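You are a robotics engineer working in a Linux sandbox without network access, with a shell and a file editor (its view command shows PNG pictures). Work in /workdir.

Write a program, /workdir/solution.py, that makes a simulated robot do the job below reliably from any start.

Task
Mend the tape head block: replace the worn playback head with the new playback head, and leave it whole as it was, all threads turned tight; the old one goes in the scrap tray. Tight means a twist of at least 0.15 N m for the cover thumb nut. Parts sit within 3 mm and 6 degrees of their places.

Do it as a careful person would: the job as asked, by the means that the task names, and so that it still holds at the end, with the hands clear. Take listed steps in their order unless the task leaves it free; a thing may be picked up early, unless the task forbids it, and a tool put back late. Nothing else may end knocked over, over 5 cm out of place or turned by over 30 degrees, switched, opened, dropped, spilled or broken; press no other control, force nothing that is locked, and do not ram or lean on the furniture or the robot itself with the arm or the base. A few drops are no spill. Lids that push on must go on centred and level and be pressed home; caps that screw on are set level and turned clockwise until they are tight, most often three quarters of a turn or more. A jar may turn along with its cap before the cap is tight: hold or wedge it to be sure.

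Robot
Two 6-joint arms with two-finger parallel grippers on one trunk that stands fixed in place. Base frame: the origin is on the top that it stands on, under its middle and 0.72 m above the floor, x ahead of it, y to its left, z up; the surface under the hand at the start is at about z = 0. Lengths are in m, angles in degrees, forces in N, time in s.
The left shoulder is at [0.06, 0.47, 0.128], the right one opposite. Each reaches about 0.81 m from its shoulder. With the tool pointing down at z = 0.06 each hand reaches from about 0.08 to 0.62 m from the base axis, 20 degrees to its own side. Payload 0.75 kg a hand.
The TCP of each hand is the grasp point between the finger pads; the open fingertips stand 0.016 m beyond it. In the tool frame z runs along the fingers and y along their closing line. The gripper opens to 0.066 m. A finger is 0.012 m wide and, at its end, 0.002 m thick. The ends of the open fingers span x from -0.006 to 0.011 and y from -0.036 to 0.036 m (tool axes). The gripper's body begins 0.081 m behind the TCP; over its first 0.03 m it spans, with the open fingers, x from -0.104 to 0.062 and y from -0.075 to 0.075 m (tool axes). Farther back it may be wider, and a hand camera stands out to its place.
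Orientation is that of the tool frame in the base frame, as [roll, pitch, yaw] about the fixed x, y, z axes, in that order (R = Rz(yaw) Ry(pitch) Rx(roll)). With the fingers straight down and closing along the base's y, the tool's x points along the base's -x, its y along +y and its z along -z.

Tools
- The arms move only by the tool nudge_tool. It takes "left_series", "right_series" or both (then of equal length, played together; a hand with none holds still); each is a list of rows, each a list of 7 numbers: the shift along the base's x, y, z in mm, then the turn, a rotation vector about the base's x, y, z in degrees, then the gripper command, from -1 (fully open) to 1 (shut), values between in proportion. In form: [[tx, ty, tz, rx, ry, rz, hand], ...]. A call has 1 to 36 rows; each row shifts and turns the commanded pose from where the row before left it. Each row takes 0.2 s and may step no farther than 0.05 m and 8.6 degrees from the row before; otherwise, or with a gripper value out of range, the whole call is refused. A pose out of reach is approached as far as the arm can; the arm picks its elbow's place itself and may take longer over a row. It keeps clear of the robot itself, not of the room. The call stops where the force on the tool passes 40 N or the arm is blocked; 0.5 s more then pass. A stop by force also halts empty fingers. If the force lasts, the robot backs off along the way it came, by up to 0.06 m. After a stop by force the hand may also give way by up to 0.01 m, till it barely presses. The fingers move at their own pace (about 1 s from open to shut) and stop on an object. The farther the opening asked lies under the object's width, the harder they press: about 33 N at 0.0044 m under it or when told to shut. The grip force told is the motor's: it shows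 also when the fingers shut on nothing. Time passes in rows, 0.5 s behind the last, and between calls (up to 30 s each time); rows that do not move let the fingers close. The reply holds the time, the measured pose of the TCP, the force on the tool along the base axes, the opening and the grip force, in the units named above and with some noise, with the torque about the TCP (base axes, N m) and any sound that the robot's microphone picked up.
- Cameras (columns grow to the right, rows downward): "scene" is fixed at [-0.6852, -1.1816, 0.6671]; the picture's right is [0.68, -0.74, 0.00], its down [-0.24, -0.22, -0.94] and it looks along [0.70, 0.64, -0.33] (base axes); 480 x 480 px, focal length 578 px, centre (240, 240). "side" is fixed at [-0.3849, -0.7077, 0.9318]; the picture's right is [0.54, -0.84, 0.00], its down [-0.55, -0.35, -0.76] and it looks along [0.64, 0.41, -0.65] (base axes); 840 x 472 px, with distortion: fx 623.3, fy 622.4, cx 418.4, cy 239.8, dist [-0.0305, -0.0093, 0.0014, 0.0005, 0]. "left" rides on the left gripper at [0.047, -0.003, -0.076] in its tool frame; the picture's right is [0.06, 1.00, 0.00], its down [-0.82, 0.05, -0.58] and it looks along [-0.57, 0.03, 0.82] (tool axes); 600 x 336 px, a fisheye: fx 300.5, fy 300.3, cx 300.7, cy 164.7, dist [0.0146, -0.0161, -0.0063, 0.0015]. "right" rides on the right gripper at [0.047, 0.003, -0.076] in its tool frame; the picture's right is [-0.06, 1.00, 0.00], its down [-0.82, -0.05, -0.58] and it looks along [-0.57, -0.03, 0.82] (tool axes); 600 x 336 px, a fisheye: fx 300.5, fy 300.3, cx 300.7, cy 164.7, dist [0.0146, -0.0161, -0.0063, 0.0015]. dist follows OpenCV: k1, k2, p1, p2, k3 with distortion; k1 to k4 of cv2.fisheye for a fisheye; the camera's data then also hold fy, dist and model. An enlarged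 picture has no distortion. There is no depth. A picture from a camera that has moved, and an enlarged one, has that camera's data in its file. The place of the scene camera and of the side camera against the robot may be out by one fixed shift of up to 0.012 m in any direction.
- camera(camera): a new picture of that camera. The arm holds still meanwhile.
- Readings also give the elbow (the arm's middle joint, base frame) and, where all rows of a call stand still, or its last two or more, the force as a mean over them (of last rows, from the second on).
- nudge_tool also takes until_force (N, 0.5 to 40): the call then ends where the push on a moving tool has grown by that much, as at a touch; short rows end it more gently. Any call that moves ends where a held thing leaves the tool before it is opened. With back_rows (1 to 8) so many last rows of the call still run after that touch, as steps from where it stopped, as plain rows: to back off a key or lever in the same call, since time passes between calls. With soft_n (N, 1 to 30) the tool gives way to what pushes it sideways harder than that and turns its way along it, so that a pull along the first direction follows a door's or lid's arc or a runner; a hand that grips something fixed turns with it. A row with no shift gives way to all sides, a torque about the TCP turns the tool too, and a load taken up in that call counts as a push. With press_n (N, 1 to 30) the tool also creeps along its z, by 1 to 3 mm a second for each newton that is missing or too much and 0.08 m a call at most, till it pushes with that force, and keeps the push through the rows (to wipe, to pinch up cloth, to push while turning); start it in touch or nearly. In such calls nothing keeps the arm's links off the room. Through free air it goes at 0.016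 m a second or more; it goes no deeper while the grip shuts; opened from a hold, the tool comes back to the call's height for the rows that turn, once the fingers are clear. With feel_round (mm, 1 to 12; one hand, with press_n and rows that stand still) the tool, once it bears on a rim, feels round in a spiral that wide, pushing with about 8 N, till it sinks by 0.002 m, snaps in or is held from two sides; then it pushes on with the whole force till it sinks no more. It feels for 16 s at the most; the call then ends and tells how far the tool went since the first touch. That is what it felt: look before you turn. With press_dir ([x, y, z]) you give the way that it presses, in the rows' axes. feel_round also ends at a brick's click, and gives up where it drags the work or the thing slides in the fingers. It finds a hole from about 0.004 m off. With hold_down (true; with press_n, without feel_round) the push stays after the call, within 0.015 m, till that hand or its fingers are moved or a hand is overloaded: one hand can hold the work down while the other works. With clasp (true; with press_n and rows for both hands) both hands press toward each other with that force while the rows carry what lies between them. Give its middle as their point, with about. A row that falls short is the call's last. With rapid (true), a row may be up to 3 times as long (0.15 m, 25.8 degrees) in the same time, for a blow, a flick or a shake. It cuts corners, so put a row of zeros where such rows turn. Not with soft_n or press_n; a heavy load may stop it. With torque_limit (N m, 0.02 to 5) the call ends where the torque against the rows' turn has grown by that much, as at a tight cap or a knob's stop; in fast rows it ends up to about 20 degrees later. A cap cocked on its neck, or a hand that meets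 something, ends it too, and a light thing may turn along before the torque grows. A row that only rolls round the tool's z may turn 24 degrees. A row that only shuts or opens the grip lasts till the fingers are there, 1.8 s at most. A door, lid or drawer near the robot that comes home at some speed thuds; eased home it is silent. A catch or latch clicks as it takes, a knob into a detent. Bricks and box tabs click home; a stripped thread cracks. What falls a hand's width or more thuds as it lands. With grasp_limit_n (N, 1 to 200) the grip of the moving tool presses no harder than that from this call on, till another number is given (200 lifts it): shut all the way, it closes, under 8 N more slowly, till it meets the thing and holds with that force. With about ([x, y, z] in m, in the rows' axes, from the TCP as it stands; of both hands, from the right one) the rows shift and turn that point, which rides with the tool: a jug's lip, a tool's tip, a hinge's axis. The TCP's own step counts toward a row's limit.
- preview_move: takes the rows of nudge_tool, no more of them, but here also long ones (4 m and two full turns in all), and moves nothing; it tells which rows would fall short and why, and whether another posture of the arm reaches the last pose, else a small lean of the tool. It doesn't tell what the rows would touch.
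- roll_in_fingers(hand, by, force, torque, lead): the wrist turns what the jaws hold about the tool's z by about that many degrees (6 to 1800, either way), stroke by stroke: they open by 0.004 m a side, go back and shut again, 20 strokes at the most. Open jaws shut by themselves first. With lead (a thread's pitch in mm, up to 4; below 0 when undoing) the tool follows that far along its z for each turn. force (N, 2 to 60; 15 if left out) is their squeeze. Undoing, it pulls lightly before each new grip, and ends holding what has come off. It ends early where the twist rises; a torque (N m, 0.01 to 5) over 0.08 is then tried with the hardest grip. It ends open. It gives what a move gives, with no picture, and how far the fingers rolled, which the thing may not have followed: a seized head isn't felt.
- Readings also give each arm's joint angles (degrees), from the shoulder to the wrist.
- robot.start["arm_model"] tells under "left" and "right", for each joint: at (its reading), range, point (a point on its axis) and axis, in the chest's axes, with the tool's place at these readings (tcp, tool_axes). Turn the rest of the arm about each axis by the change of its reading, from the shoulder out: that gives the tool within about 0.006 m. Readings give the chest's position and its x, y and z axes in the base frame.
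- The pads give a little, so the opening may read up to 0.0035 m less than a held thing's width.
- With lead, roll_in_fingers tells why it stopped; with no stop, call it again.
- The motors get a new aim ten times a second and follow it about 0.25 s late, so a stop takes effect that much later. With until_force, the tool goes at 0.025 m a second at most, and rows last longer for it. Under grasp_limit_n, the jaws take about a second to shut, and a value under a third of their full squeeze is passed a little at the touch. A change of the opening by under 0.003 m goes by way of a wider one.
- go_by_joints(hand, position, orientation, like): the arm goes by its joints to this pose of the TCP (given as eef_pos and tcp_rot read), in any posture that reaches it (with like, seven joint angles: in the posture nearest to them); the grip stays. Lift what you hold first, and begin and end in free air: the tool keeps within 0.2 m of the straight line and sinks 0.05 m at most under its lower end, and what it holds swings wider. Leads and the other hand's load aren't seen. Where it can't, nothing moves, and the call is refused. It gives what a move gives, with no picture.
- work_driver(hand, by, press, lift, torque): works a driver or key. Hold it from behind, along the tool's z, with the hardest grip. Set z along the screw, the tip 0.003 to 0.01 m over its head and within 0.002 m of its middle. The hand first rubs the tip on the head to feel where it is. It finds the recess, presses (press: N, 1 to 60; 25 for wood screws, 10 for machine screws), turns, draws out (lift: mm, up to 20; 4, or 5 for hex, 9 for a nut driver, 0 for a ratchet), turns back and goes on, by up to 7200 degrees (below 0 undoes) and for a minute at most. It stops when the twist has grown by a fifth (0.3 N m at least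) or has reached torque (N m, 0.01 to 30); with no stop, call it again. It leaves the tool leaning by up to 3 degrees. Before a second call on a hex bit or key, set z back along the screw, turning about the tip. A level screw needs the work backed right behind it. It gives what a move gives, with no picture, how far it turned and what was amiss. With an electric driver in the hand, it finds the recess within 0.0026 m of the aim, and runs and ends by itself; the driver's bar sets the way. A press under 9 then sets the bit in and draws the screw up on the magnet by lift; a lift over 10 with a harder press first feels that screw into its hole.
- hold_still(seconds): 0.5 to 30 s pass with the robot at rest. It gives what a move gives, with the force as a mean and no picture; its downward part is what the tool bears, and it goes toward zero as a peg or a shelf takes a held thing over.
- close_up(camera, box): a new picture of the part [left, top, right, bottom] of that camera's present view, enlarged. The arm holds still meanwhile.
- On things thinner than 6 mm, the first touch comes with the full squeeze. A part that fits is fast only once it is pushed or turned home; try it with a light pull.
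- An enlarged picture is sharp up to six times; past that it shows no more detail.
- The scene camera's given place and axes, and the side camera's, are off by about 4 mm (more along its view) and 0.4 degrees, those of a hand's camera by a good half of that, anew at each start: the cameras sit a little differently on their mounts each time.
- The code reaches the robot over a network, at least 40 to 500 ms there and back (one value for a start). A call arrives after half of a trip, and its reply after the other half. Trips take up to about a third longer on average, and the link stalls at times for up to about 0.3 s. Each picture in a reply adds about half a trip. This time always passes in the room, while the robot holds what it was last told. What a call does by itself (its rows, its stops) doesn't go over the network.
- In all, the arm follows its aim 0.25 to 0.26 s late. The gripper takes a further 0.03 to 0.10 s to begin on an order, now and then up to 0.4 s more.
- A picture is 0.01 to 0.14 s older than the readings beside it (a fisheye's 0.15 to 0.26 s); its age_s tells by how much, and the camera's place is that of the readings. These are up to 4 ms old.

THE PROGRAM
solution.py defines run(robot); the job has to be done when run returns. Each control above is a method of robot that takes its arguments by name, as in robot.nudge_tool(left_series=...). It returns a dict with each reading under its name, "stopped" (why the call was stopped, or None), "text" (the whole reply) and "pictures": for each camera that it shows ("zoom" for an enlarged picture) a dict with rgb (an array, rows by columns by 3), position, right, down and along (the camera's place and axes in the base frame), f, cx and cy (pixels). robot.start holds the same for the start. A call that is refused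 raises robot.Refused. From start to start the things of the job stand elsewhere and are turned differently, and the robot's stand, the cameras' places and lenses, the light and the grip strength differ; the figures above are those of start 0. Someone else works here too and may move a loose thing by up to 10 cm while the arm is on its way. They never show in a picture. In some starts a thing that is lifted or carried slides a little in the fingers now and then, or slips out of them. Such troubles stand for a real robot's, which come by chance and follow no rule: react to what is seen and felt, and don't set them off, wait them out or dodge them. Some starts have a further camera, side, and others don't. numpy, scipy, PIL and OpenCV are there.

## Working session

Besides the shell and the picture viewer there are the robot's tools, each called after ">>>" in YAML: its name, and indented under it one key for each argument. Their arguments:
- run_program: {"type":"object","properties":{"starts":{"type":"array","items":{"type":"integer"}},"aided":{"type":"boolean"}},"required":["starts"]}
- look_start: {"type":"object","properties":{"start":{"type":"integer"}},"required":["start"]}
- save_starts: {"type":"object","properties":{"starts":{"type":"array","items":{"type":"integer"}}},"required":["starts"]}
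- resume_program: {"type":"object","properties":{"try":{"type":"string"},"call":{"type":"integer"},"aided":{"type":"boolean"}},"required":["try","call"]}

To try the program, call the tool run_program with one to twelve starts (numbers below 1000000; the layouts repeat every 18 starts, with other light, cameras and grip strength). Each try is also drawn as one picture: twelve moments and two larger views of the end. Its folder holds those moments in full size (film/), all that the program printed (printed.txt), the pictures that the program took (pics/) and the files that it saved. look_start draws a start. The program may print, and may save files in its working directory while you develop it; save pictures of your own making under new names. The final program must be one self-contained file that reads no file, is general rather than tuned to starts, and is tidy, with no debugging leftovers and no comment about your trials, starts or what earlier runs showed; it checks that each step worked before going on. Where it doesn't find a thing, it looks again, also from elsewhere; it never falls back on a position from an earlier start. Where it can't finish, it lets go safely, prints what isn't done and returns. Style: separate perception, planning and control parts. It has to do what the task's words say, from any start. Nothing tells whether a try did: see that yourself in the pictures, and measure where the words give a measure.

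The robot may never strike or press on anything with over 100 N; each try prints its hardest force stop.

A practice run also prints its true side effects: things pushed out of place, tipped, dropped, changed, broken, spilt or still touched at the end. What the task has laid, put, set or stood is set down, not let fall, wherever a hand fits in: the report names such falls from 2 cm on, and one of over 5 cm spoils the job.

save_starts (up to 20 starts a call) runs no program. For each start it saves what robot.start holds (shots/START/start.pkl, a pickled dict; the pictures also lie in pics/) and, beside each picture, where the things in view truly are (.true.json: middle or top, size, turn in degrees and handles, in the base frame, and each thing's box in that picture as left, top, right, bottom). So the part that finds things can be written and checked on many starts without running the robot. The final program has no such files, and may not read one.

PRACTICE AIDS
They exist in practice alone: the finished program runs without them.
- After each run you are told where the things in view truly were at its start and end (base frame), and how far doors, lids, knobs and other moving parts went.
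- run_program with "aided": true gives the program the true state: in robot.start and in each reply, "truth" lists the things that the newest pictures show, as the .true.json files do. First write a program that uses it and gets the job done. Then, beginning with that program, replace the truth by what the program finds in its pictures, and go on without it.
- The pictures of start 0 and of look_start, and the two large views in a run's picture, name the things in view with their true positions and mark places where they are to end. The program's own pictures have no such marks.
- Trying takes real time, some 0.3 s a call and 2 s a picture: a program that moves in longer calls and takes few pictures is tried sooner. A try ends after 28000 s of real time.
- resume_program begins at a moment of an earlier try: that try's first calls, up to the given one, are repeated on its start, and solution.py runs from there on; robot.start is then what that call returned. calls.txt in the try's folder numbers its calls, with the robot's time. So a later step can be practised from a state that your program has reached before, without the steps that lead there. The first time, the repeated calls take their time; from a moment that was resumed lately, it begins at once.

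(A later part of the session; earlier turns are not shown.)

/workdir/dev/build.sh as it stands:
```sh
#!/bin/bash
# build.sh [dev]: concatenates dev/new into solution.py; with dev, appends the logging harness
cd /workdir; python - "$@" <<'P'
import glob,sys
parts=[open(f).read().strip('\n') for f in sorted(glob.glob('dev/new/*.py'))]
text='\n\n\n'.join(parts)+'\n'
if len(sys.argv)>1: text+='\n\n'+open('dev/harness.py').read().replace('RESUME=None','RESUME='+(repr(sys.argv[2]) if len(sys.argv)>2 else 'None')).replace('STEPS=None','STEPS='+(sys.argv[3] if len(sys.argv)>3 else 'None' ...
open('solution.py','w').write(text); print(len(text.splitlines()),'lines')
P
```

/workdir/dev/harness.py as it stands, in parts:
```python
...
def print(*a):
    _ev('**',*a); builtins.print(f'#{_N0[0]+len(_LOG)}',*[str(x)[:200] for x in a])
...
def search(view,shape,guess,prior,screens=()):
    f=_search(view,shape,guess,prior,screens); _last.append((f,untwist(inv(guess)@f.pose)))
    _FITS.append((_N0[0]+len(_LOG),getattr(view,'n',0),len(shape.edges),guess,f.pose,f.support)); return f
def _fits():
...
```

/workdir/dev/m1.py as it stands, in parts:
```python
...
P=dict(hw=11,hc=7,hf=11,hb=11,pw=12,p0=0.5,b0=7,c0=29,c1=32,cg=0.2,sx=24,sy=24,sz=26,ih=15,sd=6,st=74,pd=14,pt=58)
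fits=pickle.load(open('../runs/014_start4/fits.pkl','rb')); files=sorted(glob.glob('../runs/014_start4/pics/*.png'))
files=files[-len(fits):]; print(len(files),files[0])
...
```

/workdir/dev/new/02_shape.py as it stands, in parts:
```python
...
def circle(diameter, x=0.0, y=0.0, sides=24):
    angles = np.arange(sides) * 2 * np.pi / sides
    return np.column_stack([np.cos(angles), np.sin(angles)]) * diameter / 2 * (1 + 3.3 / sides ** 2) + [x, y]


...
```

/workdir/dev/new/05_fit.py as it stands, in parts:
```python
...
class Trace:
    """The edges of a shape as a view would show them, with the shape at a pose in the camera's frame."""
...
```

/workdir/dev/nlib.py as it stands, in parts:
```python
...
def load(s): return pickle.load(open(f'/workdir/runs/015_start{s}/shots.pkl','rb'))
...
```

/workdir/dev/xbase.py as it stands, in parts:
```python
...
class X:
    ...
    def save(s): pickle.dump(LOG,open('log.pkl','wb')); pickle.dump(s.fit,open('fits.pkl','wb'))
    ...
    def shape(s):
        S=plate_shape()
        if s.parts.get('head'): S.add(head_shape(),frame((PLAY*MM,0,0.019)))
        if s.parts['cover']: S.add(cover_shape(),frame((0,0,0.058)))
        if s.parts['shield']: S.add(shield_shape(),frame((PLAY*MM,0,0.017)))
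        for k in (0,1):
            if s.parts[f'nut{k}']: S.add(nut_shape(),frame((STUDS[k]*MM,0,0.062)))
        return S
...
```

```bash
cd /workdir && cat dev/new/14_job.py; cat dev/nlib.py
```

```text
# ======================================================================================================================
# Control: the job
# ======================================================================================================================

class Job:
    """The steps of the repair. Each checks its result, and is begun anew from what is then known if it fails."""
    TRIES = 6
    STROKE = 164.0
    TIGHT = 0.2  # N m beyond the wrist's friction, with a margin over what the nuts need
    TIGHT_ENOUGH = 0.26  # N m at which to stop turning

    def __init__(self, robot):
        self.link, self.bench = Link(robot), Bench()
        limbs = [Limb(side, robot.start, self.bench.world) for side in ('left', 'right')]
        self.terrain = Terrain(self.bench, [limb.chain.shoulder for limb in limbs])
        self.planner = Planner(self.bench, self.terrain, limbs)
        self.hands = Hands(self.link, self.bench, self.planner)
        self.eyes = Eyes(self.bench, self.terrain, self.planner, self.hands)

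    def steps(self):
        bench = self.bench
        steps = [('clear the view', self.hands.withdraw), ('find the head block', self.find_block)]
        steps += [(f'find the {thing.name}', self.locate, thing) for thing in (bench.tray, bench.new)]
        steps += [(f'take off the {part.name}', self.take_off, part) for part in (*bench.nuts, bench.cover, bench.shield)]
        steps += [('put the worn head in the scrap tray', self.scrap, bench.worn)]
        steps += [(f'fit the {part.name}', self.put_on, part) for part in (bench.new, bench.shield, bench.cover)]
        return steps + [(f'tighten the {nut.name}', self.screw_on, nut) for nut in bench.nuts]

    def run(self, steps):
        for index, (name, step, *arguments) in enumerate(steps):
            if not self.attempt(name, step, *arguments):
                print('Not done: ' + '; '.join(name for name, *_ in steps[index:]) + '.')
                break
        else:
            print('The head block is mended.')
        self.attempt('free the hands', self.free_hands)
        self.attempt('clear the hands', self.hands.park)

    def attempt(self, name, step, *arguments):
        for failures in range(self.TRIES):
            try:
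                if failures:
                    self.recover()
                step(*arguments)
                return True
            except Trouble as trouble:
                print(f'Could not {name} yet: {trouble}.')
        return False

    def recover(self):
        """Gets the working hand into free air, and makes the planner shy of the pose at which it failed."""
        arm = self.hands.arm
        if arm:
            self.planner.failures.append((arm.side, arm.pose))
            if self.hands.still_holding():
                arm.touch(within_reach(arm.chain, raised(arm.pose, self.hands.part.depth + 0.01)), 25, 6 * MM)
            else:
                arm.set_fingers(max(arm.opening, arm.gap + 6 * MM))
                arm.touch(within_reach(arm.chain, drawn_back(arm.pose, 0.035)), 25, 6 * MM)

    def find_block(self):
        """Surveys the table, finds the block and calibrates both arms on it."""
        self.eyes.survey(self.eyes.LOOKOUTS[0])
        outlook = self.eyes.outlook
        self.terrain.chart(outlook)
        self.locate(self.bench.block)
        for limb in sorted(self.planner.limbs, key=lambda limb: limb is not self.hands.arm.limb):
            self.eyes.calibrate(limb)
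        self.terrain.chart(outlook)

    def locate(self, *things):
        """Finds those of the things that are lost. A part lost over its seat may have dropped back onto it."""
        for thing in things:
            if thing.state == 'lost':
                self.free_hands()
                if not (thing in self.bench.parts and self.dropped_on_seat(thing)):
                    self.eyes.find(thing)

    def dropped_on_seat(self, part):
        if part.last_seen is None:
            return False
        place = inv(self.bench.pose(self.bench.block) @ part.seat) @ part.last_seen
        if np.linalg.norm(place[:2, 3]) > 0.012:
            return False
        offset = self.eyes.seating(part, flat(0, 0, min(part.depth / 2, 5 * MM)), 5)
        if offset is not None:
            self.bench.mark(part, 'seated', offset)
        return offset is not None

    def free_hands(self):
        if self.hands.arm and self.hands.still_holding():
            self.carry(self.hands.part, self.planner.aside, self.set_down)

    def carry(self, part, goals, finish):
        """Brings a part to one of the goals for it, setting it down on the way where a new grip is needed."""
        for _ in range(4):
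            if part.state != 'held':
                self.locate(self.bench.block, part)
                move = self.planner.next_move(part, self.bench.pose(part), goals(part))
                self.pick(part, move.limb, move.grip)
            move = self.planner.next_move(part, self.hands.held_pose, goals(part), self.hands.hold())
            if move.final:
                return finish(part, move.pose)
            self.set_down(part, move.pose)
        raise Trouble(f'the {part.name} gets no nearer to its place')

    def reach_for(self, part, limb, tool, opening):
        """Brings the open fingers round a part, to a pose of the tool in its frame, looking twice on the way."""
        bench, arm = self.bench, self.hands.use(limb)
        landmark = bench.block if part.state == 'seated' else part

        def aim(distance):
            return drawn_back(bench.pose(part) @ tool, distance)
        farthest = next((distance for distance in (0.06, 0.05, 0.04)
                         if np.isfinite(self.planner.strain(limb, aim(distance)))), 0.035)
        arm.opening = arm.OPEN
        self.hands.go(aim(farthest))
        self.eyes.confirm(landmark, arm.look())
        arm.opening = opening
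        arm.slide(aim(0.022), 12 * MM)
        self.eyes.confirm(landmark, arm.look())
        arm.settle(aim(0.02), across=0.8 * MM, along=2 * MM)
        arm.slide(aim(0))
        arm.settle(aim(0), across=1.2 * MM, along=1.5 * MM, tries=3)
        return arm

    def pick(self, part, limb, grip):
        seated = part.state == 'seated'
        lift = part.depth - part.rise + 0.012 if seated else 0.022
        arm = self.reach_for(part, limb, grip.pose, grip.width + (8.5 if seated else 14) * MM)
        self.hands.close_on(part, grip)
        arm.slide(raised(arm.pose, lift))
        self.eyes.see_held(arm.look())

    def lower(self, tool, forces, enough):
        """Lowers the held part, pressing with each force in turn till it is low enough; gives its height then.

        The first argument gives the tool's pose for a height of the part above its place.
        """
        arm = self.hands.arm
        for force in forces:
            height = (arm.pose - tool(0))[2, 3]
            if height > enough:
                arm.touch(raised(arm.pose, -height - 7 * MM), force)
                if not self.hands.still_holding():
                    raise Trouble('the part has slipped out of the fingers')
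        return (arm.pose - tool(0))[2, 3]

    def set_down(self, part, pose, carrier=None):
        """Lays the held part at a pose on the table, or in the carrier, which may have moved since it was seen."""
        bench, hands, arm = self.bench, self.hands, self.hands.arm
        place = inv(bench.pose(carrier)) @ pose if carrier else pose

        def tool(height):
            return raised(bench.pose(carrier) @ place if carrier else place, height) @ inv(hands.in_hand)
        hands.go(within_reach(arm.chain, tool(0.035)))
        look = arm.look()
        self.eyes.see_held(look)
        if carrier:
            self.eyes.confirm(carrier, look)
        elif not self.eyes.shows_bare(look, part, pose):
            self.terrain.occupy(pose[:3, 3])
            raise Trouble(f'something lies where the {part.name} was to go')
        arm.slide(tool(0.008), 9 * MM)
        arm.settle(tool(0.008), across=2 * MM, along=3 * MM, tries=3)
        if self.lower(tool, (5, 7), 2 * MM) > 6 * MM:
            self.terrain.occupy(pose[:3, 3])
            raise Trouble(f'the {part.name} met something above the table')
        pose = flat(*(hands.held_pose - pose)[:2, 3]) @ pose
        bench.world.declare(part.name, pose, spread((1.5, 1.5, 0.3), (0.3, 0.3, 2), frame(axes=pose[:3, :3].T)))
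        if hands.hold()[1].from_above:
            bench.mark(part, 'loose')
        else:
            bench.lose(part, pose)
        hands.let_go(14 * MM)

    def take_off(self, part):
        self.locate(self.bench.block, part)
        if part in self.bench.nuts and part.state == 'seated':
            self.unscrew(part)
        self.carry(part, self.planner.aside, self.set_down)

    def scrap(self, part):
        tray = self.bench.tray
        self.locate(self.bench.block, tray, part)
        if not self.lies_in(part, tray):
            self.carry(part, self.planner.in_tray, lambda part, pose: self.set_down(part, pose, tray))
            self.bench.lose(part, self.bench.world[part.name])
            self.locate(part)
            if not self.lies_in(part, tray):
                raise Trouble(f'the {part.name} lies beside the tray')

    def lies_in(self, part, tray):
        if part.state != 'loose':
            return False
        corners = apply(inv(self.bench.pose(tray)) @ self.bench.pose(part), part.shape.corners)
        return np.all(np.abs(corners[:, :2]) < tray.size[:2] / 2)

    def put_on(self, part, rest=0.0):
        """Puts a part on its seat, where it comes to rest that far above it."""
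        def sits():
            distance, angle = apart(flat(0, 0, np.clip(part.rise, 0, rest)), part.offset)
            return part.state == 'seated' and distance < 2.8 * MM and (angle < 6 or part in self.bench.nuts)
        self.locate(self.bench.block, part)
        if not sits():
            self.carry(part, self.planner.on_seat, lambda part, pose: self.insert(part, pose, rest))
            self.check_seating(part)
            if not sits():
                raise Trouble(f'the {part.name} does not sit right')

    def check_seating(self, part):
        offset = self.eyes.seating(part, part.offset, 3)
        if offset is None:
            self.bench.lose(part, self.bench.pose(part))
            raise Trouble(f'the {part.name} is not on its seat')
        self.bench.mark(part, 'seated', offset)

    def insert(self, part, pose, rest):
        """Lines the held part up over its seat, by pictures that show both, and presses it home."""
        bench, hands, arm = self.bench, self.hands, self.hands.arm
        place = raised(inv(bench.pose(bench.block)) @ pose, rest)
        entry = part.depth - rest

        def tool(height):
            return raised(bench.pose(bench.block) @ place, height) @ inv(hands.in_hand)
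        for move, height in ((hands.go, 0.015), (arm.slide, 0.003)):
            move(tool(entry + height))
            look = arm.look()
            self.eyes.see_held(look)
            self.eyes.confirm(bench.block, look)
        arm.settle(tool(entry + 0.003), across=0.35 * MM, along=1.5 * MM)
        forces, enough = ((6, 16), -np.inf) if part is bench.new else ((6, 8), 1.5 * MM)
        height = self.lower(tool, forces, enough)
        if height > entry - 3 * MM:
            arm.feel_round()
            height = self.lower(tool, forces, enough)
        if height > 3 * MM:
            raise Trouble(f'the {part.name} sticks {height:.3f} m above its seat')
        bench.mark(part, 'seated', flat(0, 0, rest))
        hands.let_go(8.5 * MM)

    def turn(self, nut, way, rounds, squeeze):
        """Turns a nut, clockwise if the way is 1, in rounds of four strokes, following it along its thread."""
        limb, tool = self.planner.turning(nut, way * self.STROKE)
        arm = self.reach_for(nut, limb, tool, 0.03)
        for _ in range(rounds):
            arm.strokes(way * self.STROKE, 4, squeeze)
            self.bench.mark(nut, 'seated', flat(0, 0, np.clip(nut.rise - way * 1.6 * MM, 0, THREAD)))
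            self.eyes.confirm(self.bench.block, arm.look())
            arm.settle(self.bench.pose(nut) @ tool, across=0.7 * MM, along=1.5 * MM, tries=5)
        return arm

    def unscrew(self, nut):
        if nut.rise < THREAD - 2 * MM:
            self.turn(nut, -1, 2 + int((THREAD - nut.rise) / (1.6 * MM)), 200)
            self.hands.back_off()
            self.check_seating(nut)
            if nut.rise < THREAD - 2 * MM:
                raise Trouble(f'the {nut.name} has not come up its thread')

    def screw_on(self, nut):
        self.put_on(nut, THREAD)
        arm = self.turn(nut, 1, min(1 + int(nut.rise / (1.6 * MM)), 4), 10)
        torque = 0.0
        for _ in range(4):
            if torque < self.TIGHT:
                torque = self.tighten(arm)
        self.hands.back_off()
        self.check_seating(nut)
        if torque < self.TIGHT or nut.rise > 2.5 * MM:
            raise Trouble(f'the {nut.name} took {torque:.2f} N m and stands {nut.rise:.4f} m above the cover')
        print(f'The {nut.name} is tight: {torque:.2f} N m.')

    def tighten(self, arm):
        """One slow stroke with the hardest grip; gives the highest torque that the nut took."""
        frictions = []
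        for _ in range(3):
            arm.roll(3)
            frictions.append(arm.twisting)
        arm.set_fingers(0, grasp_limit_n=200)
        turned, torques = 9, [0.0]
        while turned < self.STROKE - 5 and torques[-1] < self.TIGHT_ENOUGH:
            arm.roll(5)
            turned += 5
            torques.append(arm.twisting - np.mean(frictions))
        arm.set_fingers(0.03)
        arm.roll(-turned)
        return max(torques)


def run(robot):
    job = Job(robot)
    job.run(job.steps())
import json, glob, pickle, os, sys, time
from PIL import Image
_here=os.path.dirname(os.path.abspath(__file__))
for _n in sorted(glob.glob(_here+'/new/*.py')):
    exec(compile(open(_n).read(), _n,'exec'))
np.set_printoptions(precision=2, suppress=True, linewidth=200)
STARTS=[0,1,3,7,8,9,10,11,13,15,16,17]
def load(s): return pickle.load(open(f'/workdir/runs/015_start{s}/shots.pkl','rb'))
def truths(D):
    T={}
    for sh in [D['start']]+D['shots']:
        for t in sh['truth'] or []: T.setdefault(t['name'],t)
    return T
def yaw_of(p): return float(np.degrees(np.arctan2(p[1,0],p[0,0])))
def rgb_of(v): return np.clip(v.tone**2-8,0,255).astype(np.uint8)
def draw(view, items, scale=1.5, img=None):
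    im=cv2.resize(rgb_of(view) if img is None else img,None,fx=scale,fy=scale,interpolation=cv2.INTER_CUBIC)
    for it in items:
        shape,pose,col=it[:3]
        t=Trace(view,shape,pose,it[3] if len(it)>3 else ())
        for p in t.pixels:
            q=((p+0.5)*scale-0.5)*16
            cv2.circle(im,(int(q[0]),int(q[1])),10,col,-1,cv2.LINE_AA,4)
    return im
def tile(ims,out,cols=3):
    H=max(i.shape[0] for i in ims);W=max(i.shape[1] for i in ims)
    rows=(len(ims)+cols-1)//cols; M=np.zeros((H*rows,W*cols,3),np.uint8)
    for k,i in enumerate(ims): M[(k//cols)*H:(k//cols)*H+i.shape[0],(k%cols)*W:(k%cols)*W+i.shape[1]]=i
    Image.fromarray(M).save(out)
def looks_of(D):
    w=World(); L={h:Limb(h,D['start'],w) for h in ('left','right')}
    out=[]
    for sh in D['shots']:
        q=sh['angles']*([-1,1,1,-1,1,-1] if sh['side']=='left' else 1)
        k=Look(sh['pic'],L[sh['side']],q,sh['gap']); k.tag=sh['tag']; out.append(k)
    return w,L,out
```

```bash
cd /workdir && dev/build.sh dev '' 5 && python -c "import ast;ast.parse(open('solution.py').read())" && sed -n '/^RESUME/p;/^STEPS/p' solution.py
```

```text
2108 lines
RESUME=''
STEPS=5
```

>>> run_program:
  starts: [0,3]
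  aided: true

```text
start 0: the program ran to its end; ended at 273 s after 105 calls; force stops 0; side effects: none; picture: runs/019_start0/film.png
truly, at the start (base frame, m): head block plate middle [0.138, -0.105, 0.037], turned -97.0 degrees; tape guide middle [0.107, -0.021, 0.032], turned -97.0 degrees; tape guide middle [0.088, -0.18, 0.032], turned -97.0 degrees; hum shield middle [0.133, -0.153, 0.037], turned -97.0 degrees; head cover middle [0.138, -0.105, 0.067], turned -97.0 degrees; erase head middle [0.144, -0.057, 0.035], turned -97.0 degrees; record head middle [0.138, -0.105, 0.035], turned -97.0 degrees; playback head middle [0.318, -0.068, 0.016], turned 35.0 degrees; cover thumb nut middle [0.149, -0.018, 0.069], turned -97.0 degrees; cover thumb nut middle [0.128, -0.192, 0.069], turned -97.0 degrees; scrap top [0.287, 0.104, 0.004], turned -101.0 degrees; spare head board middle [0.243, -0.31, 0.009], turned -89.0 degrees; head block leaflet middle [0.62, -0.521, 0.133], turned -89.0 degrees
truly, at the end (base frame, m): head block plate middle [0.138, -0.105, 0.037], turned -97.0 degrees; tape guide middle [0.107, -0.021, 0.032], turned -97.0 degrees; tape guide middle [0.088, -0.18, 0.032], turned -97.0 degrees; hum shield middle [0.133, -0.153, 0.037], turned -97.0 degrees; head cover middle [0.138, -0.105, 0.067], turned -97.0 degrees; erase head middle [0.144, -0.057, 0.035], turned -97.0 degrees; record head middle [0.138, -0.105, 0.035], turned -97.0 degrees; playback head middle [0.318, -0.068, 0.016], turned 35.0 degrees; cover thumb nut middle [0.258, -0.195, 0.008], turned -41.0 degrees; cover thumb nut middle [0.128, -0.192, 0.069], turned -97.0 degrees; scrap top [0.287, 0.104, 0.004], turned -101.0 degrees; spare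 head board middle [0.243, -0.31, 0.009], turned -89.0 degrees; head block leaflet middle [0.62, -0.521, 0.133], turned -89.0 degrees
truly, parts that move: brown carton left bottom flap turns from 90 (shut) to 0 (open) degrees: 0 at the start, 0 to 0 on the way, 0 at the end; brown carton front bottom flap turns from 90 (shut) to 0 (open) degrees: 0 at the start, 0 to 0 on the way, 0 at the end; brown carton back bottom flap turns from 90 (shut) to 0 (open) degrees: 0 at the start, 0 to 0 on the way, 0 at the end
#103 The head block is mended.

start 3: the program ran to its end; ended at 266 s after 100 calls; force stops 0; side effects: none; picture: runs/019_start3/film.png
truly, at the start (base frame, m): head block plate middle [0.281, -0.115, 0.037], turned -98.0 degrees; tape guide middle [0.252, -0.03, 0.032], turned -98.0 degrees; tape guide middle [0.229, -0.189, 0.032], turned -98.0 degrees; hum shield middle [0.274, -0.163, 0.037], turned -98.0 degrees; head cover middle [0.281, -0.115, 0.067], turned -98.0 degrees; erase head middle [0.288, -0.068, 0.035], turned -98.0 degrees; record head middle [0.281, -0.115, 0.035], turned -98.0 degrees; playback head middle [0.318, -0.365, 0.011], turned 42.0 degrees; cover thumb nut middle [0.294, -0.028, 0.069], turned -98.0 degrees; cover thumb nut middle [0.268, -0.203, 0.069], turned -98.0 degrees; worn playback head middle [0.274, -0.163, 0.035], turned -98.0 degrees; scrap top [0.256, 0.117, 0.004], turned -80.0 degrees; scrap tray middle [0.256, 0.117, 0.011], turned -80.0 degrees; spare head board middle [0.328, -0.297, 0.009], turned -99.0 degrees; head block leaflet middle [0.562, -0.413, 0.133], turned -93.0 degrees
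truly, at the end (base frame, m): head block plate middle [0.281, -0.115, 0.037], turned -98.0 degrees; tape guide middle [0.252, -0.03, 0.032], turned -98.0 degrees; tape guide middle [0.229, -0.189, 0.032], turned -98.0 degrees; hum shield middle [0.274, -0.163, 0.037], turned -98.0 degrees; head cover middle [0.281, -0.115, 0.067], turned -98.0 degrees; erase head middle [0.288, -0.068, 0.035], turned -98.0 degrees; record head middle [0.281, -0.115, 0.035], turned -98.0 degrees; playback head middle [0.318, -0.365, 0.011], turned 42.0 degrees; cover thumb nut middle [0.418, -0.114, 0.008], turned -35.0 degrees; cover thumb nut middle [0.268, -0.203, 0.069], turned -98.0 degrees; worn playback head middle [0.274, -0.163, 0.035], turned -98.0 degrees; scrap top [0.256, 0.117, 0.004], turned -80.0 degrees; spare head board middle [0.328, -0.297, 0.009], turned -99.0 degrees; head block leaflet middle [0.562, -0.413, 0.133], turned -93.0 degrees
#98 The head block is mended.
```

```bash
cd /workdir && cut -c1-260 runs/019_start0/events.txt; echo; grep -v swing runs/019_start3/events.txt | cut -c1-220
```

```text
#0 t0 STEP clear the view cpu1
#2 t3   swing l 5 top 330 miss [-0.4 -0.2  3.1]
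#4 t6   swing r 3 top 330 miss [-0.2 -0.4  3.6]
#5 t7   swing l 1 top 330 miss [0.3 0.2 0.7]
#6 t8   swing r 2 top 332 miss [ 1.2  1.3 -0.2]
#6 t8 STEP find the head block cpu1
#7 t11   swing l 8 top 331 miss [-0.3  1.  -1.6]
#9 t13   swing l 4 top 300 miss [-0.1 -0.7  1.2]
#11 t16   swing l 4 top 301 miss [-0.4 -1.3  2.2]
#13 t19   swing l 8 top 330 miss [-0.9 -1.8  2.5]
#14 t21   swing r 8 top 330 miss [-0.1 -0.6 -1.7]
#16 t24   swing r 4 top 300 miss [-0.1 -0.4  2.9]
#18 t26   swing r 4 top 303 miss [-0.4 -0.1  2.5]
#20 t30   swing r 10 top 300 miss [-1.6 -0.9  1. ]
#22 t39   swing r 24 top 217 miss [-0.2 -0.7 -0.3]
#24 t44   swing r 9 top 188 miss [ 0.1 -0.4 -0.4]
#25 t44   fits 0.66/532 0.66/532 0.65/479 0.64/627 0.62/503 0.54/537 0.56/657
#25 t44   see head block r True 0.65/479[ 3.2 -6.   0.6][-0.7 -0.1 -0. ] 0.65/479[ 3.2 -6.   0.6][-0.7 -0.1 -0.1] [ 149.5 -108.8    0. ] yaw-97 up1.00
#25 t44   see head block r True 0.64/627[-1.  -1.   2.1][0.1 0.1 0.2] 0.64/627[-1. -1.  2.][0.1 0.1 0.2] [ 152.6 -106.7    0. ] yaw-98 up1.00
#25 t44  examine head block [ 136. -144.    0.] True  [ 152.6 -106.7    0. ] yaw-98 up1.00 cpu10
#26 t52   swing r 6 top 158 miss [1.  1.6 2. ]
#27 t52   fits 0.86/105[-0.6  1.   0.2][ 0.1  0.1 -0.4]
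#27 t52   see head block r True 0.66/602[-0.1  0.2  0.1][-0.2  0.  -0. ] [ 153.4 -107.6    0. ] yaw-97 up1.00
#28 t57   swing r 19 top 149 miss [0.6 1.7 2.5]
#29 t57   fits 0.97/105[-0.3 -0.   0. ][-0.   0.  -0.1]
#29 t57   see head block r True 0.73/597[ 0.5 -0.2  0.1][-0.1 -0.1 -0. ] [ 153.6 -107.8    0. ] yaw-97 up1.00
#29 t57  calibrated right [-0.5  0.2  0.5 -1.3 -2.8 -0.4 -0.  -0.9] [ 49.4   1.7 -78.3]
#30 t62   swing r 15 top 330 miss [-1.9  2.8  3.8]
#31 t67   swing l 21 top 332 miss [-0.5 -0.3  1. ]
#32 t67   fits 0.98/105[-2.6 -0.   2.3][ 0.1 -0.   0. ]
#32 t67   see head block l True 0.79/569[ 14.2 -30.1   9.5][-4.4 -3.8  3.6] [ 139.5 -103.9    0. ] yaw-95 up1.00
#33 t72   swing l 9 top 147 miss [ 0.5 -0.4  1.3]
#34 t72   fits 0.96/105[-0.1  0.   0.1][0.1 0.  0. ]
#34 t72   see head block l True 0.73/663[-0.1 -1.1  0.2][-0.  -0.2  0. ] [ 140.9 -103.4    0. ] yaw-96 up1.00
#34 t72  calibrated left [-0.8  0.5 -1.3  5.1  2.8  1.4  1.7 -1.5] [ 50.5  -2.2 -78.7]
#34 t72 STEP find the scrap tray cpu18
#35 t76   swing l 9 top 149 miss [-0.5 -1.2 -1.3]
#37 t82   swing l 17 top 121 miss [ 0.1 -0.3  0.7]
#39 t90   swing l 30 top 120 miss [-0.3 -0.   0.5]
#40 t90   colour 0.88
#40 t90   colour 0.97
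#40 t90   colour 1.0
#40 t90   fits 0.66/266 0.66/266 0.63/287 0.56/271 0.47/274 0.34/285 0.48/274
#40 t90   see scrap tray l True 0.51/289[0.9 1.4 1.3][0.3 0.  0. ] 0.63/288[0.8 2.8 0.9][0.  0.1 0.2] [288.5 107.3   0.1] yaw80 up1.00
#40 t90   see scrap tray l True 0.57/268[-0.7  0.5  0.6][-0.2 -0.3 -0. ] [287.1 108.1   0.1] yaw80 up1.00
#40 t90  examine scrap tray [288. 104.   0.] True  [287.  108.2   0.1] yaw80 up1.00 cpu4
#40 t90 STEP find the new head cpu22
#41 t97   swing l 12 top 106 miss [-0.2 -0.9  4.3]
#43 t101   swing l 11 top 80 miss [ 0.1  1.2 -6.2]
#45 t106   swing l 14 top 77 miss [ 0.2 -1.   2.2]
#46 t106   colour 0.93
#46 t106   colour 0.94
#46 t106   colour 1.0
#46 t106   fits 0.71/70 0.71/70 0.74/83 0.69/56 0.46/85 0.47/80 0.41/64 0.46/69 0.53/78 0.45/53 0.43/79 0.42/77 0.40/57
#46 t106   see new head l True 0.75/60[0.1 0.1 0.1][-0.1  0.   0.9] [319.5 -62.7  -1.8] yaw35 up1.00
#46 t106   see new head l True 0.71/55[ 0.2 -0.4 -0.3][ 0.1 -0.   0.2] [319.7 -63.   -2. ] yaw35 up1.00
#46 t106  examine new head [328. -60.   0.] True  [320.4 -63.5  -0.2] yaw35 up1.00 cpu5
#46 t106 STEP take off the first nut cpu28
#47 t116   swing l 31 top 330 miss [-1.2 -0.3  2.4]
#48 t121   swing r 18 top 332 miss [0.4 0.3 1.1]
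#49 t121   see head block r True 0.71/423[ 0.5  0.1 -0.7][-0.2 -0.   0. ] [ 140.9 -103.3    0. ] yaw-96 up1.00
#51 t123   see head block r True 0.60/370[-0.1 -0.2  0.1][-0.   0.1  0. ] 0.60/370[-0.1 -0.2  0.1][-0.   0.1  0.1] [ 140.8 -103.3    0. ] yaw-96 up1.00
#52 t125   settle 1 [-0.2 -0.4 -0.8] [ 0.1  0.  -0. ]
#53 t127   settle 0 [ 0.5 -0.5  1.3] [0.1 0.1 0.1]
#56 t144   see head block r True 0.59/335[-0.8 -1.2  0.1][-0.   0.2 -0.4] 0.62/332[-0.4 -1.8  0.7][ 0.1  0.1 -0.8] [ 139.7 -102.9   -0. ] yaw-96 up1.00
#61 t151   settle 5 [-0.1  0.1  0.3] [ 0.  -0.   0.1]
#64 t168   see head block r True 0.60/334[-0.  -0.1  0.1][ 0.   0.1 -0.1] 0.64/333[ 0.3 -0.5  0.6][ 0.1  0.  -0.4] [ 139.7 -102.9   -0. ] yaw-96 up1.00
#67 t172   settle 3 [-0.1 -0.   0.1] [-0.1  0.  -0.1]
#70 t190   see head block r True 0.60/340[-0.2 -0.7 -0. ][-0.1  0.2 -0.3] 0.61/336[ 0.2 -1.2  0.5][ 0.   0.  -0.7] [ 139.2 -102.9   -0. ] yaw-96 up1.00
#71 t191   settle 1 [0.1 0.1 0.9] [-0.1  0.1 -0.3]
#74 t208   see head block r True 0.59/343[ 0.  -0.3  0. ][-0.1  0.1 -0.1] 0.59/341[ 0.2 -0.4  0.1][-0.1  0.  -0.3] [ 139.1 -102.9   -0. ] yaw-96 up1.00
#75 t210   settle 1 [-0.2 -0.5  0.5] [ 0.1  0.1 -0. ]
#78 t227   see head block r True 0.59/339[ 0.  -0.   0.2][-0.1  0.  -0. ] 0.59/339[ 0.1 -0.   0.2][-0.1  0.  -0.1] [ 139.1 -102.9   -0. ] yaw-96 up1.00
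#80 t230   settle 2 [-0.4  0.6 -0.2] [-0.2 -0.2  0.1]
#82 t234   swing r 2 top 138 miss [1.2 1.2 0.2]
#83 t234   see head block r True 0.63/416[0.6 1.3 0.6][ 0.  -0.1  0.3] 0.68/420[0.4 1.7 0.3][-0.1 -0.   0.6] [ 140.9 -103.5   -0. ] yaw-96 up1.00
#84 t239   swing r 17 top 139 miss [-1.1  0.3 -0.1]
#85 t239   fits 0.67/53[-0.   0.1  0.6][-0.  -0.2  0. ]
#85 t239   see head block r True 0.71/486[ 0.3 -0.4  0.2][-0.1 -0.  -0.1] [ 140.8 -103.6   -0. ] yaw-96 up1.00
#85 t239  seating first nut 0.52/53[ 0.1 -0.1  0.1][ 0.1 -0.  -0. ] [ 0.1  0.1  6.8  0.  -0.1 -0. ]
#85 t239  plan first nut right final [ 264. -188.    0.] yaw-120 up1.00 grip z [ 0.  0. -1.] q [ 54.  12. 118.   0.  51.  -6.] cpu1.4
#86 t244   swing r 11 top 150 miss [-0.1  0.9  1.2]
#87 t244   see head block r True 0.64/291[-0.1  0.   0.1][-0.2 -0.   0. ] 0.64/291[-0.1  0.1  0.1][-0.2 -0.   0.1] [ 140.9 -103.5   -0. ] yaw-96 up1.00
#89 t247   see head block r True 0.64/273[-0.1 -0.1  0.4][-0.   0.1 -0. ] 0.64/273[-0.  -0.1  0.4][-0.   0.1 -0. ] [ 140.9 -103.4   -0. ] yaw-96 up1.00
#91 t250   settle 2 [-0.3 -0.5 -0.7] [ 0.  -0.1  0. ]
#93 t253   settle 1 [ 0.6 -0.7 -1. ] [-0.  -0.3  0. ]
#94 t254  closed first nut 0.0205 32.8
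#96 t256   see held r True 0.53/51[ 0.2  0.  -0.6][-0.  -1.2  0. ] 0.73/52[-2.6  0.  -4.2][0.  1.3 0. ] [ 1.2 -0.  23.7] yaw-0 up-1.00
#96 t256  plan first nut right final [ 264. -188.    0.] yaw-120 up1.00 grip z [ 0. -0. -1.] q [ 54.  12. 117.  -0.  53.  -6.] cpu1.5
#97 t260   swing r 8 top 112 miss [-0.1  1.   2.3]
#98 t260   see held r True 0.70/52[-0.   0.  -0.2][-0.  0. -0.] [ 1.2 -0.  23.8] yaw-0 up-1.00
#99 t262   settle 0 [-0.4 -0.4 -0.7] [ 0.1 -0.2 -0.1]
#101 t265   touch 5 True short [-1.3 -1.4  2.1] F [-1.6, -0.6, 4.2]
#101 t265  lowered -4.9
#103 t268 ** The head block is mended.
#103 t268 STEP free the hands cpu38
#103 t268 STEP clear the hands cpu38
#105 t273   swing r 17 top 330 miss [-2.   1.1  2.5]

#0 t0 STEP clear the view cpu1
#6 t11 STEP find the head block cpu1
#26 t50   fits 0.70/556 0.74/588 0.75/567 0.78/566 0.70/556 0.68/612 0.69/555
#26 t50   see head block r True 0.74/588[2.4 5.7 0.2][-0.2  0.7 -0.1] [ 270.8 -111.9   -0. ] yaw-101 up1.00
#26 t50   see head block r True 0.75/567[ 0.5 -0.6 -0.2][-0.1  0.   0. ] [ 266.5 -110.1   -0. ] yaw-100 up1.00
#26 t50  examine head block [ 276. -112.    0.] True  [ 266.5 -110.1   -0. ] yaw-100 up1.00 cpu9
#28 t56   fits 0.97/108[-0.8  2.5 -1.2][ 0.2  0.1 -0. ]
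#28 t56   see head block r True 0.76/571[-0.2 -0.4  0.5][ 0.2  0.  -0. ] [ 264.2 -110.7    0. ] yaw-98 up1.00
#30 t61   fits 0.98/108[-0.3  0.1  0.1][-0.  0.  0.]
#30 t61   see head block r True 0.82/458[ 0.3 -0.1  0.1][-0.   0.2  0. ] [ 263.7 -110.7    0. ] yaw-97 up1.00
#30 t61  calibrated right [ 1.   0.4  0.5  0.6  2.8 -5.1 -0.3 -1.5] [ 46.3   1.9 -75.7]
#33 t71   fits 0.97/106[-2.8 -1.3  1.5][ 0.  -0.1  0. ]
#33 t71   see head block l True 0.78/641[ 6.2 16.9  2.7][ 1.  -0.5 -2.3] [ 271.1 -114.1    0. ] yaw-99 up1.00
#35 t74   fits 0.96/106[-0.  -0.   0.1][ 0. -0. -0.]
#35 t74   see head block l True 0.82/666[ 0.7 -0.2  0.4][ 0.   0.1 -0.2] [ 271.9 -115.     0. ] yaw-99 up1.00
#35 t74  calibrated left [-0.6 -0.2  0.4  0.   0.5 -1.9 -0.2  0.7] [ 48.9  -1.6 -77.4]
#35 t74 STEP find the scrap tray cpu15
#41 t92   colour 0.96
#41 t92   colour 1.0
#41 t92   colour 1.0
#41 t92   fits 0.69/267 0.69/267 0.79/251 0.64/277 0.47/280 0.53/275 0.36/284
#41 t92   see scrap tray l True 0.65/265[ 0.8 -0.7 -1.5][-0.1 -0.3  0. ] [249.8 116.2   0.1] yaw99 up1.00
#41 t92   see scrap tray l True 0.65/277[-0.  -0.4  0.9][ 0.2  0.2 -0. ] [249.6 116.9   0.1] yaw99 up1.00
#41 t92  examine scrap tray [248. 140.   0.] True  [249.6 116.9   0.1] yaw99 up1.00 cpu4
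#41 t92 STEP find the new head cpu20
#48 t119   colour 0.82
#48 t119   colour 0.98
#48 t119   colour 0.9
#48 t119   fits 0.50/82 0.50/82 0.62/73 0.70/80 0.43/74 0.49/74 0.52/80 0.42/76 0.51/64 0.58/80 0.44/74 0.50/64 0.48/81
#48 t119   see new head r True 0.49/82[-1.1  1.2 -0.4][ 0.6  0.4 -0.2] 0.49/82[-0.   1.8 -0.3][ 1.4  0.1 -0.3] [ 310.  -350.7    9.7] yaw65 up0.00
#48 t119   see new head r True 0.56/71[ 0.2 -0.2 -0. ][-0.1 -0.  -0. ] [ 310.1 -350.7    9.7] yaw58 up0.00
#48 t119  examine new head [ 304. -380.    0.] True  [ 310.6 -350.5   10.6] yaw-108 up-0.00 cpu6
#48 t119 STEP take off the first nut cpu27
#50 t127   see head block r True 0.73/449[-0.1 -0.3 -0.2][-0.2  0.   0.1] [ 273.2 -115.9    0.1] yaw-99 up1.00
#52 t129   see head block r True 0.65/378[-0.2 -0.4  0.3][ 0.   0.1 -0.1] 0.66/377[-0.2 -0.5  0.5][ 0.   0.  -0.2] [ 273.  -115.7    0.1] yaw-99 up1.00
#53 t131   settle 1 [-0.2 -0.   0. ] [ 0.1  0.1 -0.1]
#54 t132   settle 0 [-0.1  0.4 -1.3] [ 0.1  0.2 -0.1]
#57 t149   see head block r True 0.30/334[-0.1 -0.2  0.1][-0.  -0.   0.1] 0.69/329[-0.2 -4.6  0.3][ 0.1 -0.  -2.5] [ 268.6 -114.9    0.1] yaw-101 up1.00
#59 t152   settle 2 [ 0.2  0.3 -0.5] [ 0.1  0.1 -0.1]
#62 t169   see head block r True 0.69/335[0.3 0.3 0.3][ 0.1 -0.  -0. ] [ 268.8 -115.1    0.1] yaw-101 up1.00
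#63 t170   settle 1 [-0.1  0.  -0.2] [ 0.1 -0.1  0.3]
#66 t187   see head block r True 0.69/339[-0.2 -0.5 -0. ][ 0. -0.  0.] [ 268.3 -114.8    0.1] yaw-101 up1.00
#69 t191   settle 3 [-0.4  0.4  0.1] [ 0.1 -0.1 -0.1]
#72 t208   see head block r True 0.72/345[0.2 0.3 0.1][ 0.1 -0.  -0.1] [ 268.6 -115.     0.1] yaw-101 up1.00
#72 t208   settle 0 [ 0.5  0.1 -0.1] [0.2 0.  0.6]
#75 t225   see head block r True 0.71/343[-0.1  0.2  0.1][ 0.1 -0.  -0.1] [ 268.7 -115.     0.1] yaw-101 up1.00
#76 t226   settle 1 [-0.1 -0.1 -0. ] [ 0.2 -0.1 -0.1]
#79 t230   see head block r True 0.33/454[0.3 0.3 0. ][ 0.  -0.1  0.1] 0.77/470[-0.2  4.  -0.1][0.  0.1 2.6] [ 272.6 -115.7    0.1] yaw-99 up1.00
#81 t235   fits 0.71/55[ 0.1  0.  -0.3][-0.  -0.2 -0. ]
#81 t235   see head block r True 0.73/411[ 0.3  0.  -0.4][-0.1 -0.  -0.1] [ 272.7 -115.8    0.1] yaw-99 up1.00
#81 t235  seating first nut 0.60/54[ 0.1 -0.1  0.2][ 0.1 -0.1 -0. ] [ 0.2 -0.1  5.9  0.  -0.1 -0. ]
#81 t235  plan first nut right final [ 408. -116.    0.] yaw-90 up1.00 grip z [ 0.  0. -1.] q [ 46.  36.  77.   0.  67. -14.] cpu1.2
#83 t240   see head block r True 0.71/324[-0.3  0.3 -0.2][-0. -0. -0.] [ 273.  -115.6    0.1] yaw-99 up1.00
#85 t242   see head block r True 0.74/289[ 0.1 -0.2 -0. ][ 0. -0.  0.] [ 272.9 -115.6    0.1] yaw-99 up1.00
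#85 t242   settle 0 [-0.   0.4  1.9] [0.1 0.1 0.2]
#86 t244   settle 0 [0.4 0.7 0.3] [-0.   0.2  0.1]
#87 t245  closed first nut 0.0205 32.8
#89 t247   see held r True 0.78/54[-0.2  0.2 -0.5][-0.5 -0.9  0. ] [ 3.3 -0.1 21.5] yaw-30 up-1.00
#89 t247  plan first nut right final [ 408. -116.    0.] yaw-90 up1.00 grip z [-0.  0. -1.] q [ 45.  35.  78.   0.  66. -15.] cpu1.2
#91 t251   see held r True 0.62/54[-0.   0.  -0.2][-0.1 -0.2 -0. ] [ 3.3 -0.1 21.6] yaw-30 up-1.00
#92 t253   settle 0 [ 0.4  0.1 -0.3] [ 0. -0. -0.]
#94 t255   touch 5 True short [-0.3 -0.6 10. ] F [1.5, 0.3, -1.4]
#96 t257   touch 7 False short [1.  1.2 8.7] F [2.5, 3.3, 0.7]
#96 t257  lowered 1.7
#98 t260 ** The head block is mended.
#98 t260 STEP free the hands cpu34
#98 t260 STEP clear the hands cpu34
```

```bash
cd /workdir && ls runs/019_start0 runs/019_start0/pics | head -40 && python - <<'P'
import pickle,numpy as np
L=pickle.load(open('runs/019_start3/log.pkl','rb'))
for i in range(53,63):
    n,k,r=L[i]
    print(i+1,n,r.get('time'),r.get('right_joint angles'),{c:p.get('age_s') for c,p in r.get('pictures',{}).items()})
L=pickle.load(open('runs/019_start0/log.pkl','rb'))
for i in range(92,103):
    n,k,r=L[i]
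    print(i+1,n,r.get('time'),r.get('right_eef_pos'),r.get('right_contact_force'),r.get('right_finger_gap'),[ (t['name'],t.get('middle')) for t in r.get('truth') or [] if 'nut' in t['name']])
P
```

```text
runs/019_start0:
calls.txt
ck_34.pkl
ck_40.pkl
ck_46.pkl
events.txt
film
film.png
fits.pkl
log.pkl
pics
printed.txt
solution.py

runs/019_start0/pics:
000_left.json
000_left.png
000_right.json
000_right.png
000_scene.json
000_scene.png
000_side.json
000_side.png
010_left.json
010_left.png
012_left.json
012_left.png
014_left.json
014_left.png
018_right.json
018_right.png
020_right.json
020_right.png
023_right.json
023_right.png
025_zoom.json
025_zoom.png
028_zoom.json
028_zoom.png
030_zoom.json
54 nudge_tool 132.5 [63.3, 30.4, 0.0, 73.7, -0.5, 72.6, 46.8] {}
55 nudge_tool 142.1 [63.3, 30.4, 0.0, 73.4, -0.4, 72.8, -23.0] {}
56 nudge_tool 149.1 [63.3, 30.3, 0.0, 73.3, -0.5, 73.0, 46.0] {}
57 close_up None None {'zoom': 0.185}
58 nudge_tool 150.8 [63.3, 30.3, 0.0, 73.2, -0.5, 72.9, 49.1] {}
59 nudge_tool 152.0 [63.3, 30.3, 0.0, 73.3, -0.4, 73.2, 49.3] {}
60 nudge_tool 161.6 [63.3, 30.3, 0.0, 73.3, -0.5, 73.1, -20.2] {}
61 nudge_tool 168.8 [63.3, 30.2, 0.0, 73.4, -0.4, 72.9, 48.4] {}
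62 close_up None None {'zoom': 0.183}
63 nudge_tool 170.2 [63.3, 30.2, 0.0, 73.1, -0.4, 73.5, 48.9] {}
93 nudge_tool 252.8 [0.1555, -0.0228, 0.0926] [0.2, 0.7, -0.4] 0.0287 [('cover thumb nut', None), ('cover thumb nut', None)]
94 nudge_tool 253.8 [0.1556, -0.0227, 0.0927] [0.0, -4.5, 0.1] 0.0205 [('cover thumb nut', None), ('cover thumb nut', None)]
95 nudge_tool 255.5 [0.1558, -0.0217, 0.1115] [0.2, 0.3, -0.3] 0.0205 [('cover thumb nut', None), ('cover thumb nut', None)]
96 close_up None None None None [('cover thumb nut', None), ('cover thumb nut', None)]
97 nudge_tool 260.1 [0.264, -0.1958, 0.0645] [-1.2, -1.1, -0.9] 0.0205 [('cover thumb nut', None), ('cover thumb nut', None)]
98 close_up None None None None [('cover thumb nut', None), ('cover thumb nut', None)]
99 nudge_tool 262.2 [0.2638, -0.1968, 0.0348] [-0.6, -0.7, -1.5] 0.0205 [('cover thumb nut', None), ('cover thumb nut', None)]
100 nudge_tool 263.1 [0.2639, -0.1967, 0.0348] [0.1, -0.4, 1.6] 0.0205 [('cover thumb nut', None), ('cover thumb nut', None)]
101 nudge_tool 265.0 [0.2626, -0.1981, 0.0226] [-1.6, -0.6, 4.2] 0.0205 [('cover thumb nut', None), ('cover thumb nut', None)]
102 nudge_tool 266.0 [0.2624, -0.198, 0.0225] [0.1, 0.1, 1.0] 0.0347 [('cover thumb nut', None), ('cover thumb nut', None)]
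103 nudge_tool 268.0 [0.2636, -0.1937, 0.0643] [1.3, 2.2, 0.2] 0.0347 [('cover thumb nut', None), ('cover thumb nut', None)]
```

```bash
cd /workdir && python - <<'P'
import re
s=open('dev/harness.py').read()
s=s.replace("""    _FITS.append((_N0[0]+len(_LOG),getattr(view,'n',0),len(shape.edges),guess,f.pose,f.support)); return f""",
"""    _FITS.append((_N0[0]+len(_LOG),getattr(view,'n',0),len(shape.edges),guess,f.pose,f.support,Trace(view,shape,guess,screens).pixels.astype(np.float32),Trace(view,shape,f.pose,screens).pixels.astype(np.float32),prior)); return f""")
open('dev/harness.py','w').write(s)
P
cat > dev/vf.py <<'P'
# vf.py run_folder out.png [scale] n[:k[,k]][@l,t,r,b] ... : draws the fits made on the pictures of these calls
import sys,pickle,glob,cv2,numpy as np
from PIL import Image
run,out=sys.argv[1:3]; scale=float(sys.argv[3]); F=pickle.load(open(run+'/fits.pkl','rb')); ims=[]
cols=[(0,255,0),(255,255,0),(0,255,255),(255,0,255),(255,128,0),(80,80,255)]
for a in sys.argv[4:]:
    box=None
    if '@' in a: a,b=a.split('@'); box=[int(x) for x in b.split(',')]
    n,*ks=a.split(':'); n=int(n)
    f=glob.glob(f'{run}/pics/{n:03d}_*.png')
    im=np.array(Image.open(f[0]).convert('RGB')); box=box or [0,0,im.shape[1],im.shape[0]]
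    im=cv2.resize(im[box[1]:box[3],box[0]:box[2]],None,fx=scale,fy=scale,interpolation=cv2.INTER_CUBIC)
    fs=[x for x in F if x[1]==n]
    print(n,[(i,x[2],round(x[5],2)) for i,x in enumerate(fs)])
    if ks: fs=[fs[int(k)] for k in ks[0].split(',') if k]
    for i,x in enumerate(fs):
        if len(x)>6:
            for p in x[7]:
                q=((p-box[:2]+0.5)*scale-0.5)*16; cv2.circle(im,(int(q[0]),int(q[1])),12,cols[i%6],-1,cv2.LINE_AA,4)
    cv2.putText(im,str(n),(4,16),0,0.55,(255,0,0),2); ims.append(im)
H=max(i.shape[0] for i in ims);W=max(i.shape[1] for i in ims); c=min(len(ims),max(1,1700//W)); r=(len(ims)+c-1)//c
M=np.zeros((H*r,W*c,3),np.uint8)
for k,i in enumerate(ims): M[(k//c)*H:(k//c)*H+i.shape[0],(k%c)*W:(k%c)*W+i.shape[1]]=i
Image.fromarray(M).save(out)
P
ls runs/019_start0/pics | grep png | tr '\n' ' '; cat runs/019_start0/calls.txt | sed -n 90,100p | cut -c1-150; cat runs/019_start0/pics/*_zoom.json | head -c 600
```

```text
000_left.png 000_right.png 000_scene.png 000_side.png 010_left.png 012_left.png 014_left.png 018_right.png 020_right.png 023_right.png 025_zoom.png 028_zoom.png 030_zoom.png 033_zoom.png 036_zoom.png 040_zoom.png 042_zoom.png 045_zoom.png 048_zoom.png 051_zoom.png 054_zoom.png 056_zoom.png 059_zoom.png 063_zoom.png 066_zoom.png 072_zoom.png 082_zoom.png 090_zoom.png 095_zoom.png 100_zoom.png 106_zoom.png 108_zoom.png 110_zoom.png 113_zoom.png 120_zoom.png 123_zoom.png 90 248.5 s nudge_tool
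91 249.7 s nudge_tool
92 251.6 s nudge_tool
93 252.8 s nudge_tool
94 253.8 s nudge_tool
95 255.5 s nudge_tool
96 255.6 s close_up
97 260.1 s nudge_tool
98 260.2 s close_up
99 262.2 s nudge_tool
100 263.1 s nudge_tool
{"position": [0.0292, -0.1797, 0.2575], "right": [-0.2892, 0.9572, 0.008], "down": [0.7351, 0.2169, 0.6423], "along": [0.6131, 0.1916, -0.7665], "f": 328.6, "cx": 301.4, "cy": 293.2, "age_s": 0.162}{"position": [0.2466, -0.1605, 0.2564], "right": [-0.3981, -0.9173, 0.0093], "down": [-0.7001, 0.3104, 0.643], "along": [-0.5928, 0.2495, -0.7658], "f": 328.6, "cx": 301.4, "cy": 293.2, "age_s": 0.166}{"position": [0.2619, -0.0145, 0.2204], "right": [0.5993, -0.8001, 0.0249], "down": [-0.4704, -0.3268, 0.8197], "along": [-0.6477, -0.5031, -0.5722], "f": 328.6, "cx": 301.4, "cy": 293.2, "age_s": 0.15
```

```bash
cd /workdir && python - <<'P'
s=open('dev/vf.py').read()
s=s.replace("""for a in sys.argv[4:]:""","""ns=[int(l.split()[0]) for l in open(run+'/calls.txt') if l.split()[-1] in ('close_up','camera')]
files=sorted((f for f in glob.glob(run+'/pics/*.png') if '/000_' not in f),key=lambda f:int(f.split('/')[-1].split('_')[0]))
if len(ns)!=len(files): print('calls',len(ns),'files',len(files))
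file=dict(zip(ns[::-1],files[::-1]))
for a in sys.argv[4:]:""").replace("""    f=glob.glob(f'{run}/pics/{n:03d}_*.png')\n""","    f=[file[n]]\n")
open('dev/vf.py','w').write(s)
P
python dev/vf.py runs/019_start0 /tmp/a.png 1.4 90@100,150,500,600 96@100,150,500,600 98@100,150,500,600
```

```text
Traceback (most recent call last):
  File "/workdir/dev/vf.py", line 14, in <module>
    f=[file[n]]
       ~~~~^^^
KeyError: 90
```

View /tmp/a.png

```text
The path /tmp/a.png does not exist. Please provide a valid path.
```

```bash
cd /workdir && python dev/vf.py runs/019_start0 /tmp/a.png 1.4 89@100,150,500,600 96@100,150,500,600 98@100,150,500,600
```

```text
89 [(0, 4879, np.float64(0.64)), (1, 4879, np.float64(0.64))]
96 [(0, 360, np.float64(0.53)), (1, 360, np.float64(0.73))]
98 [(0, 360, np.float64(0.7))]
```

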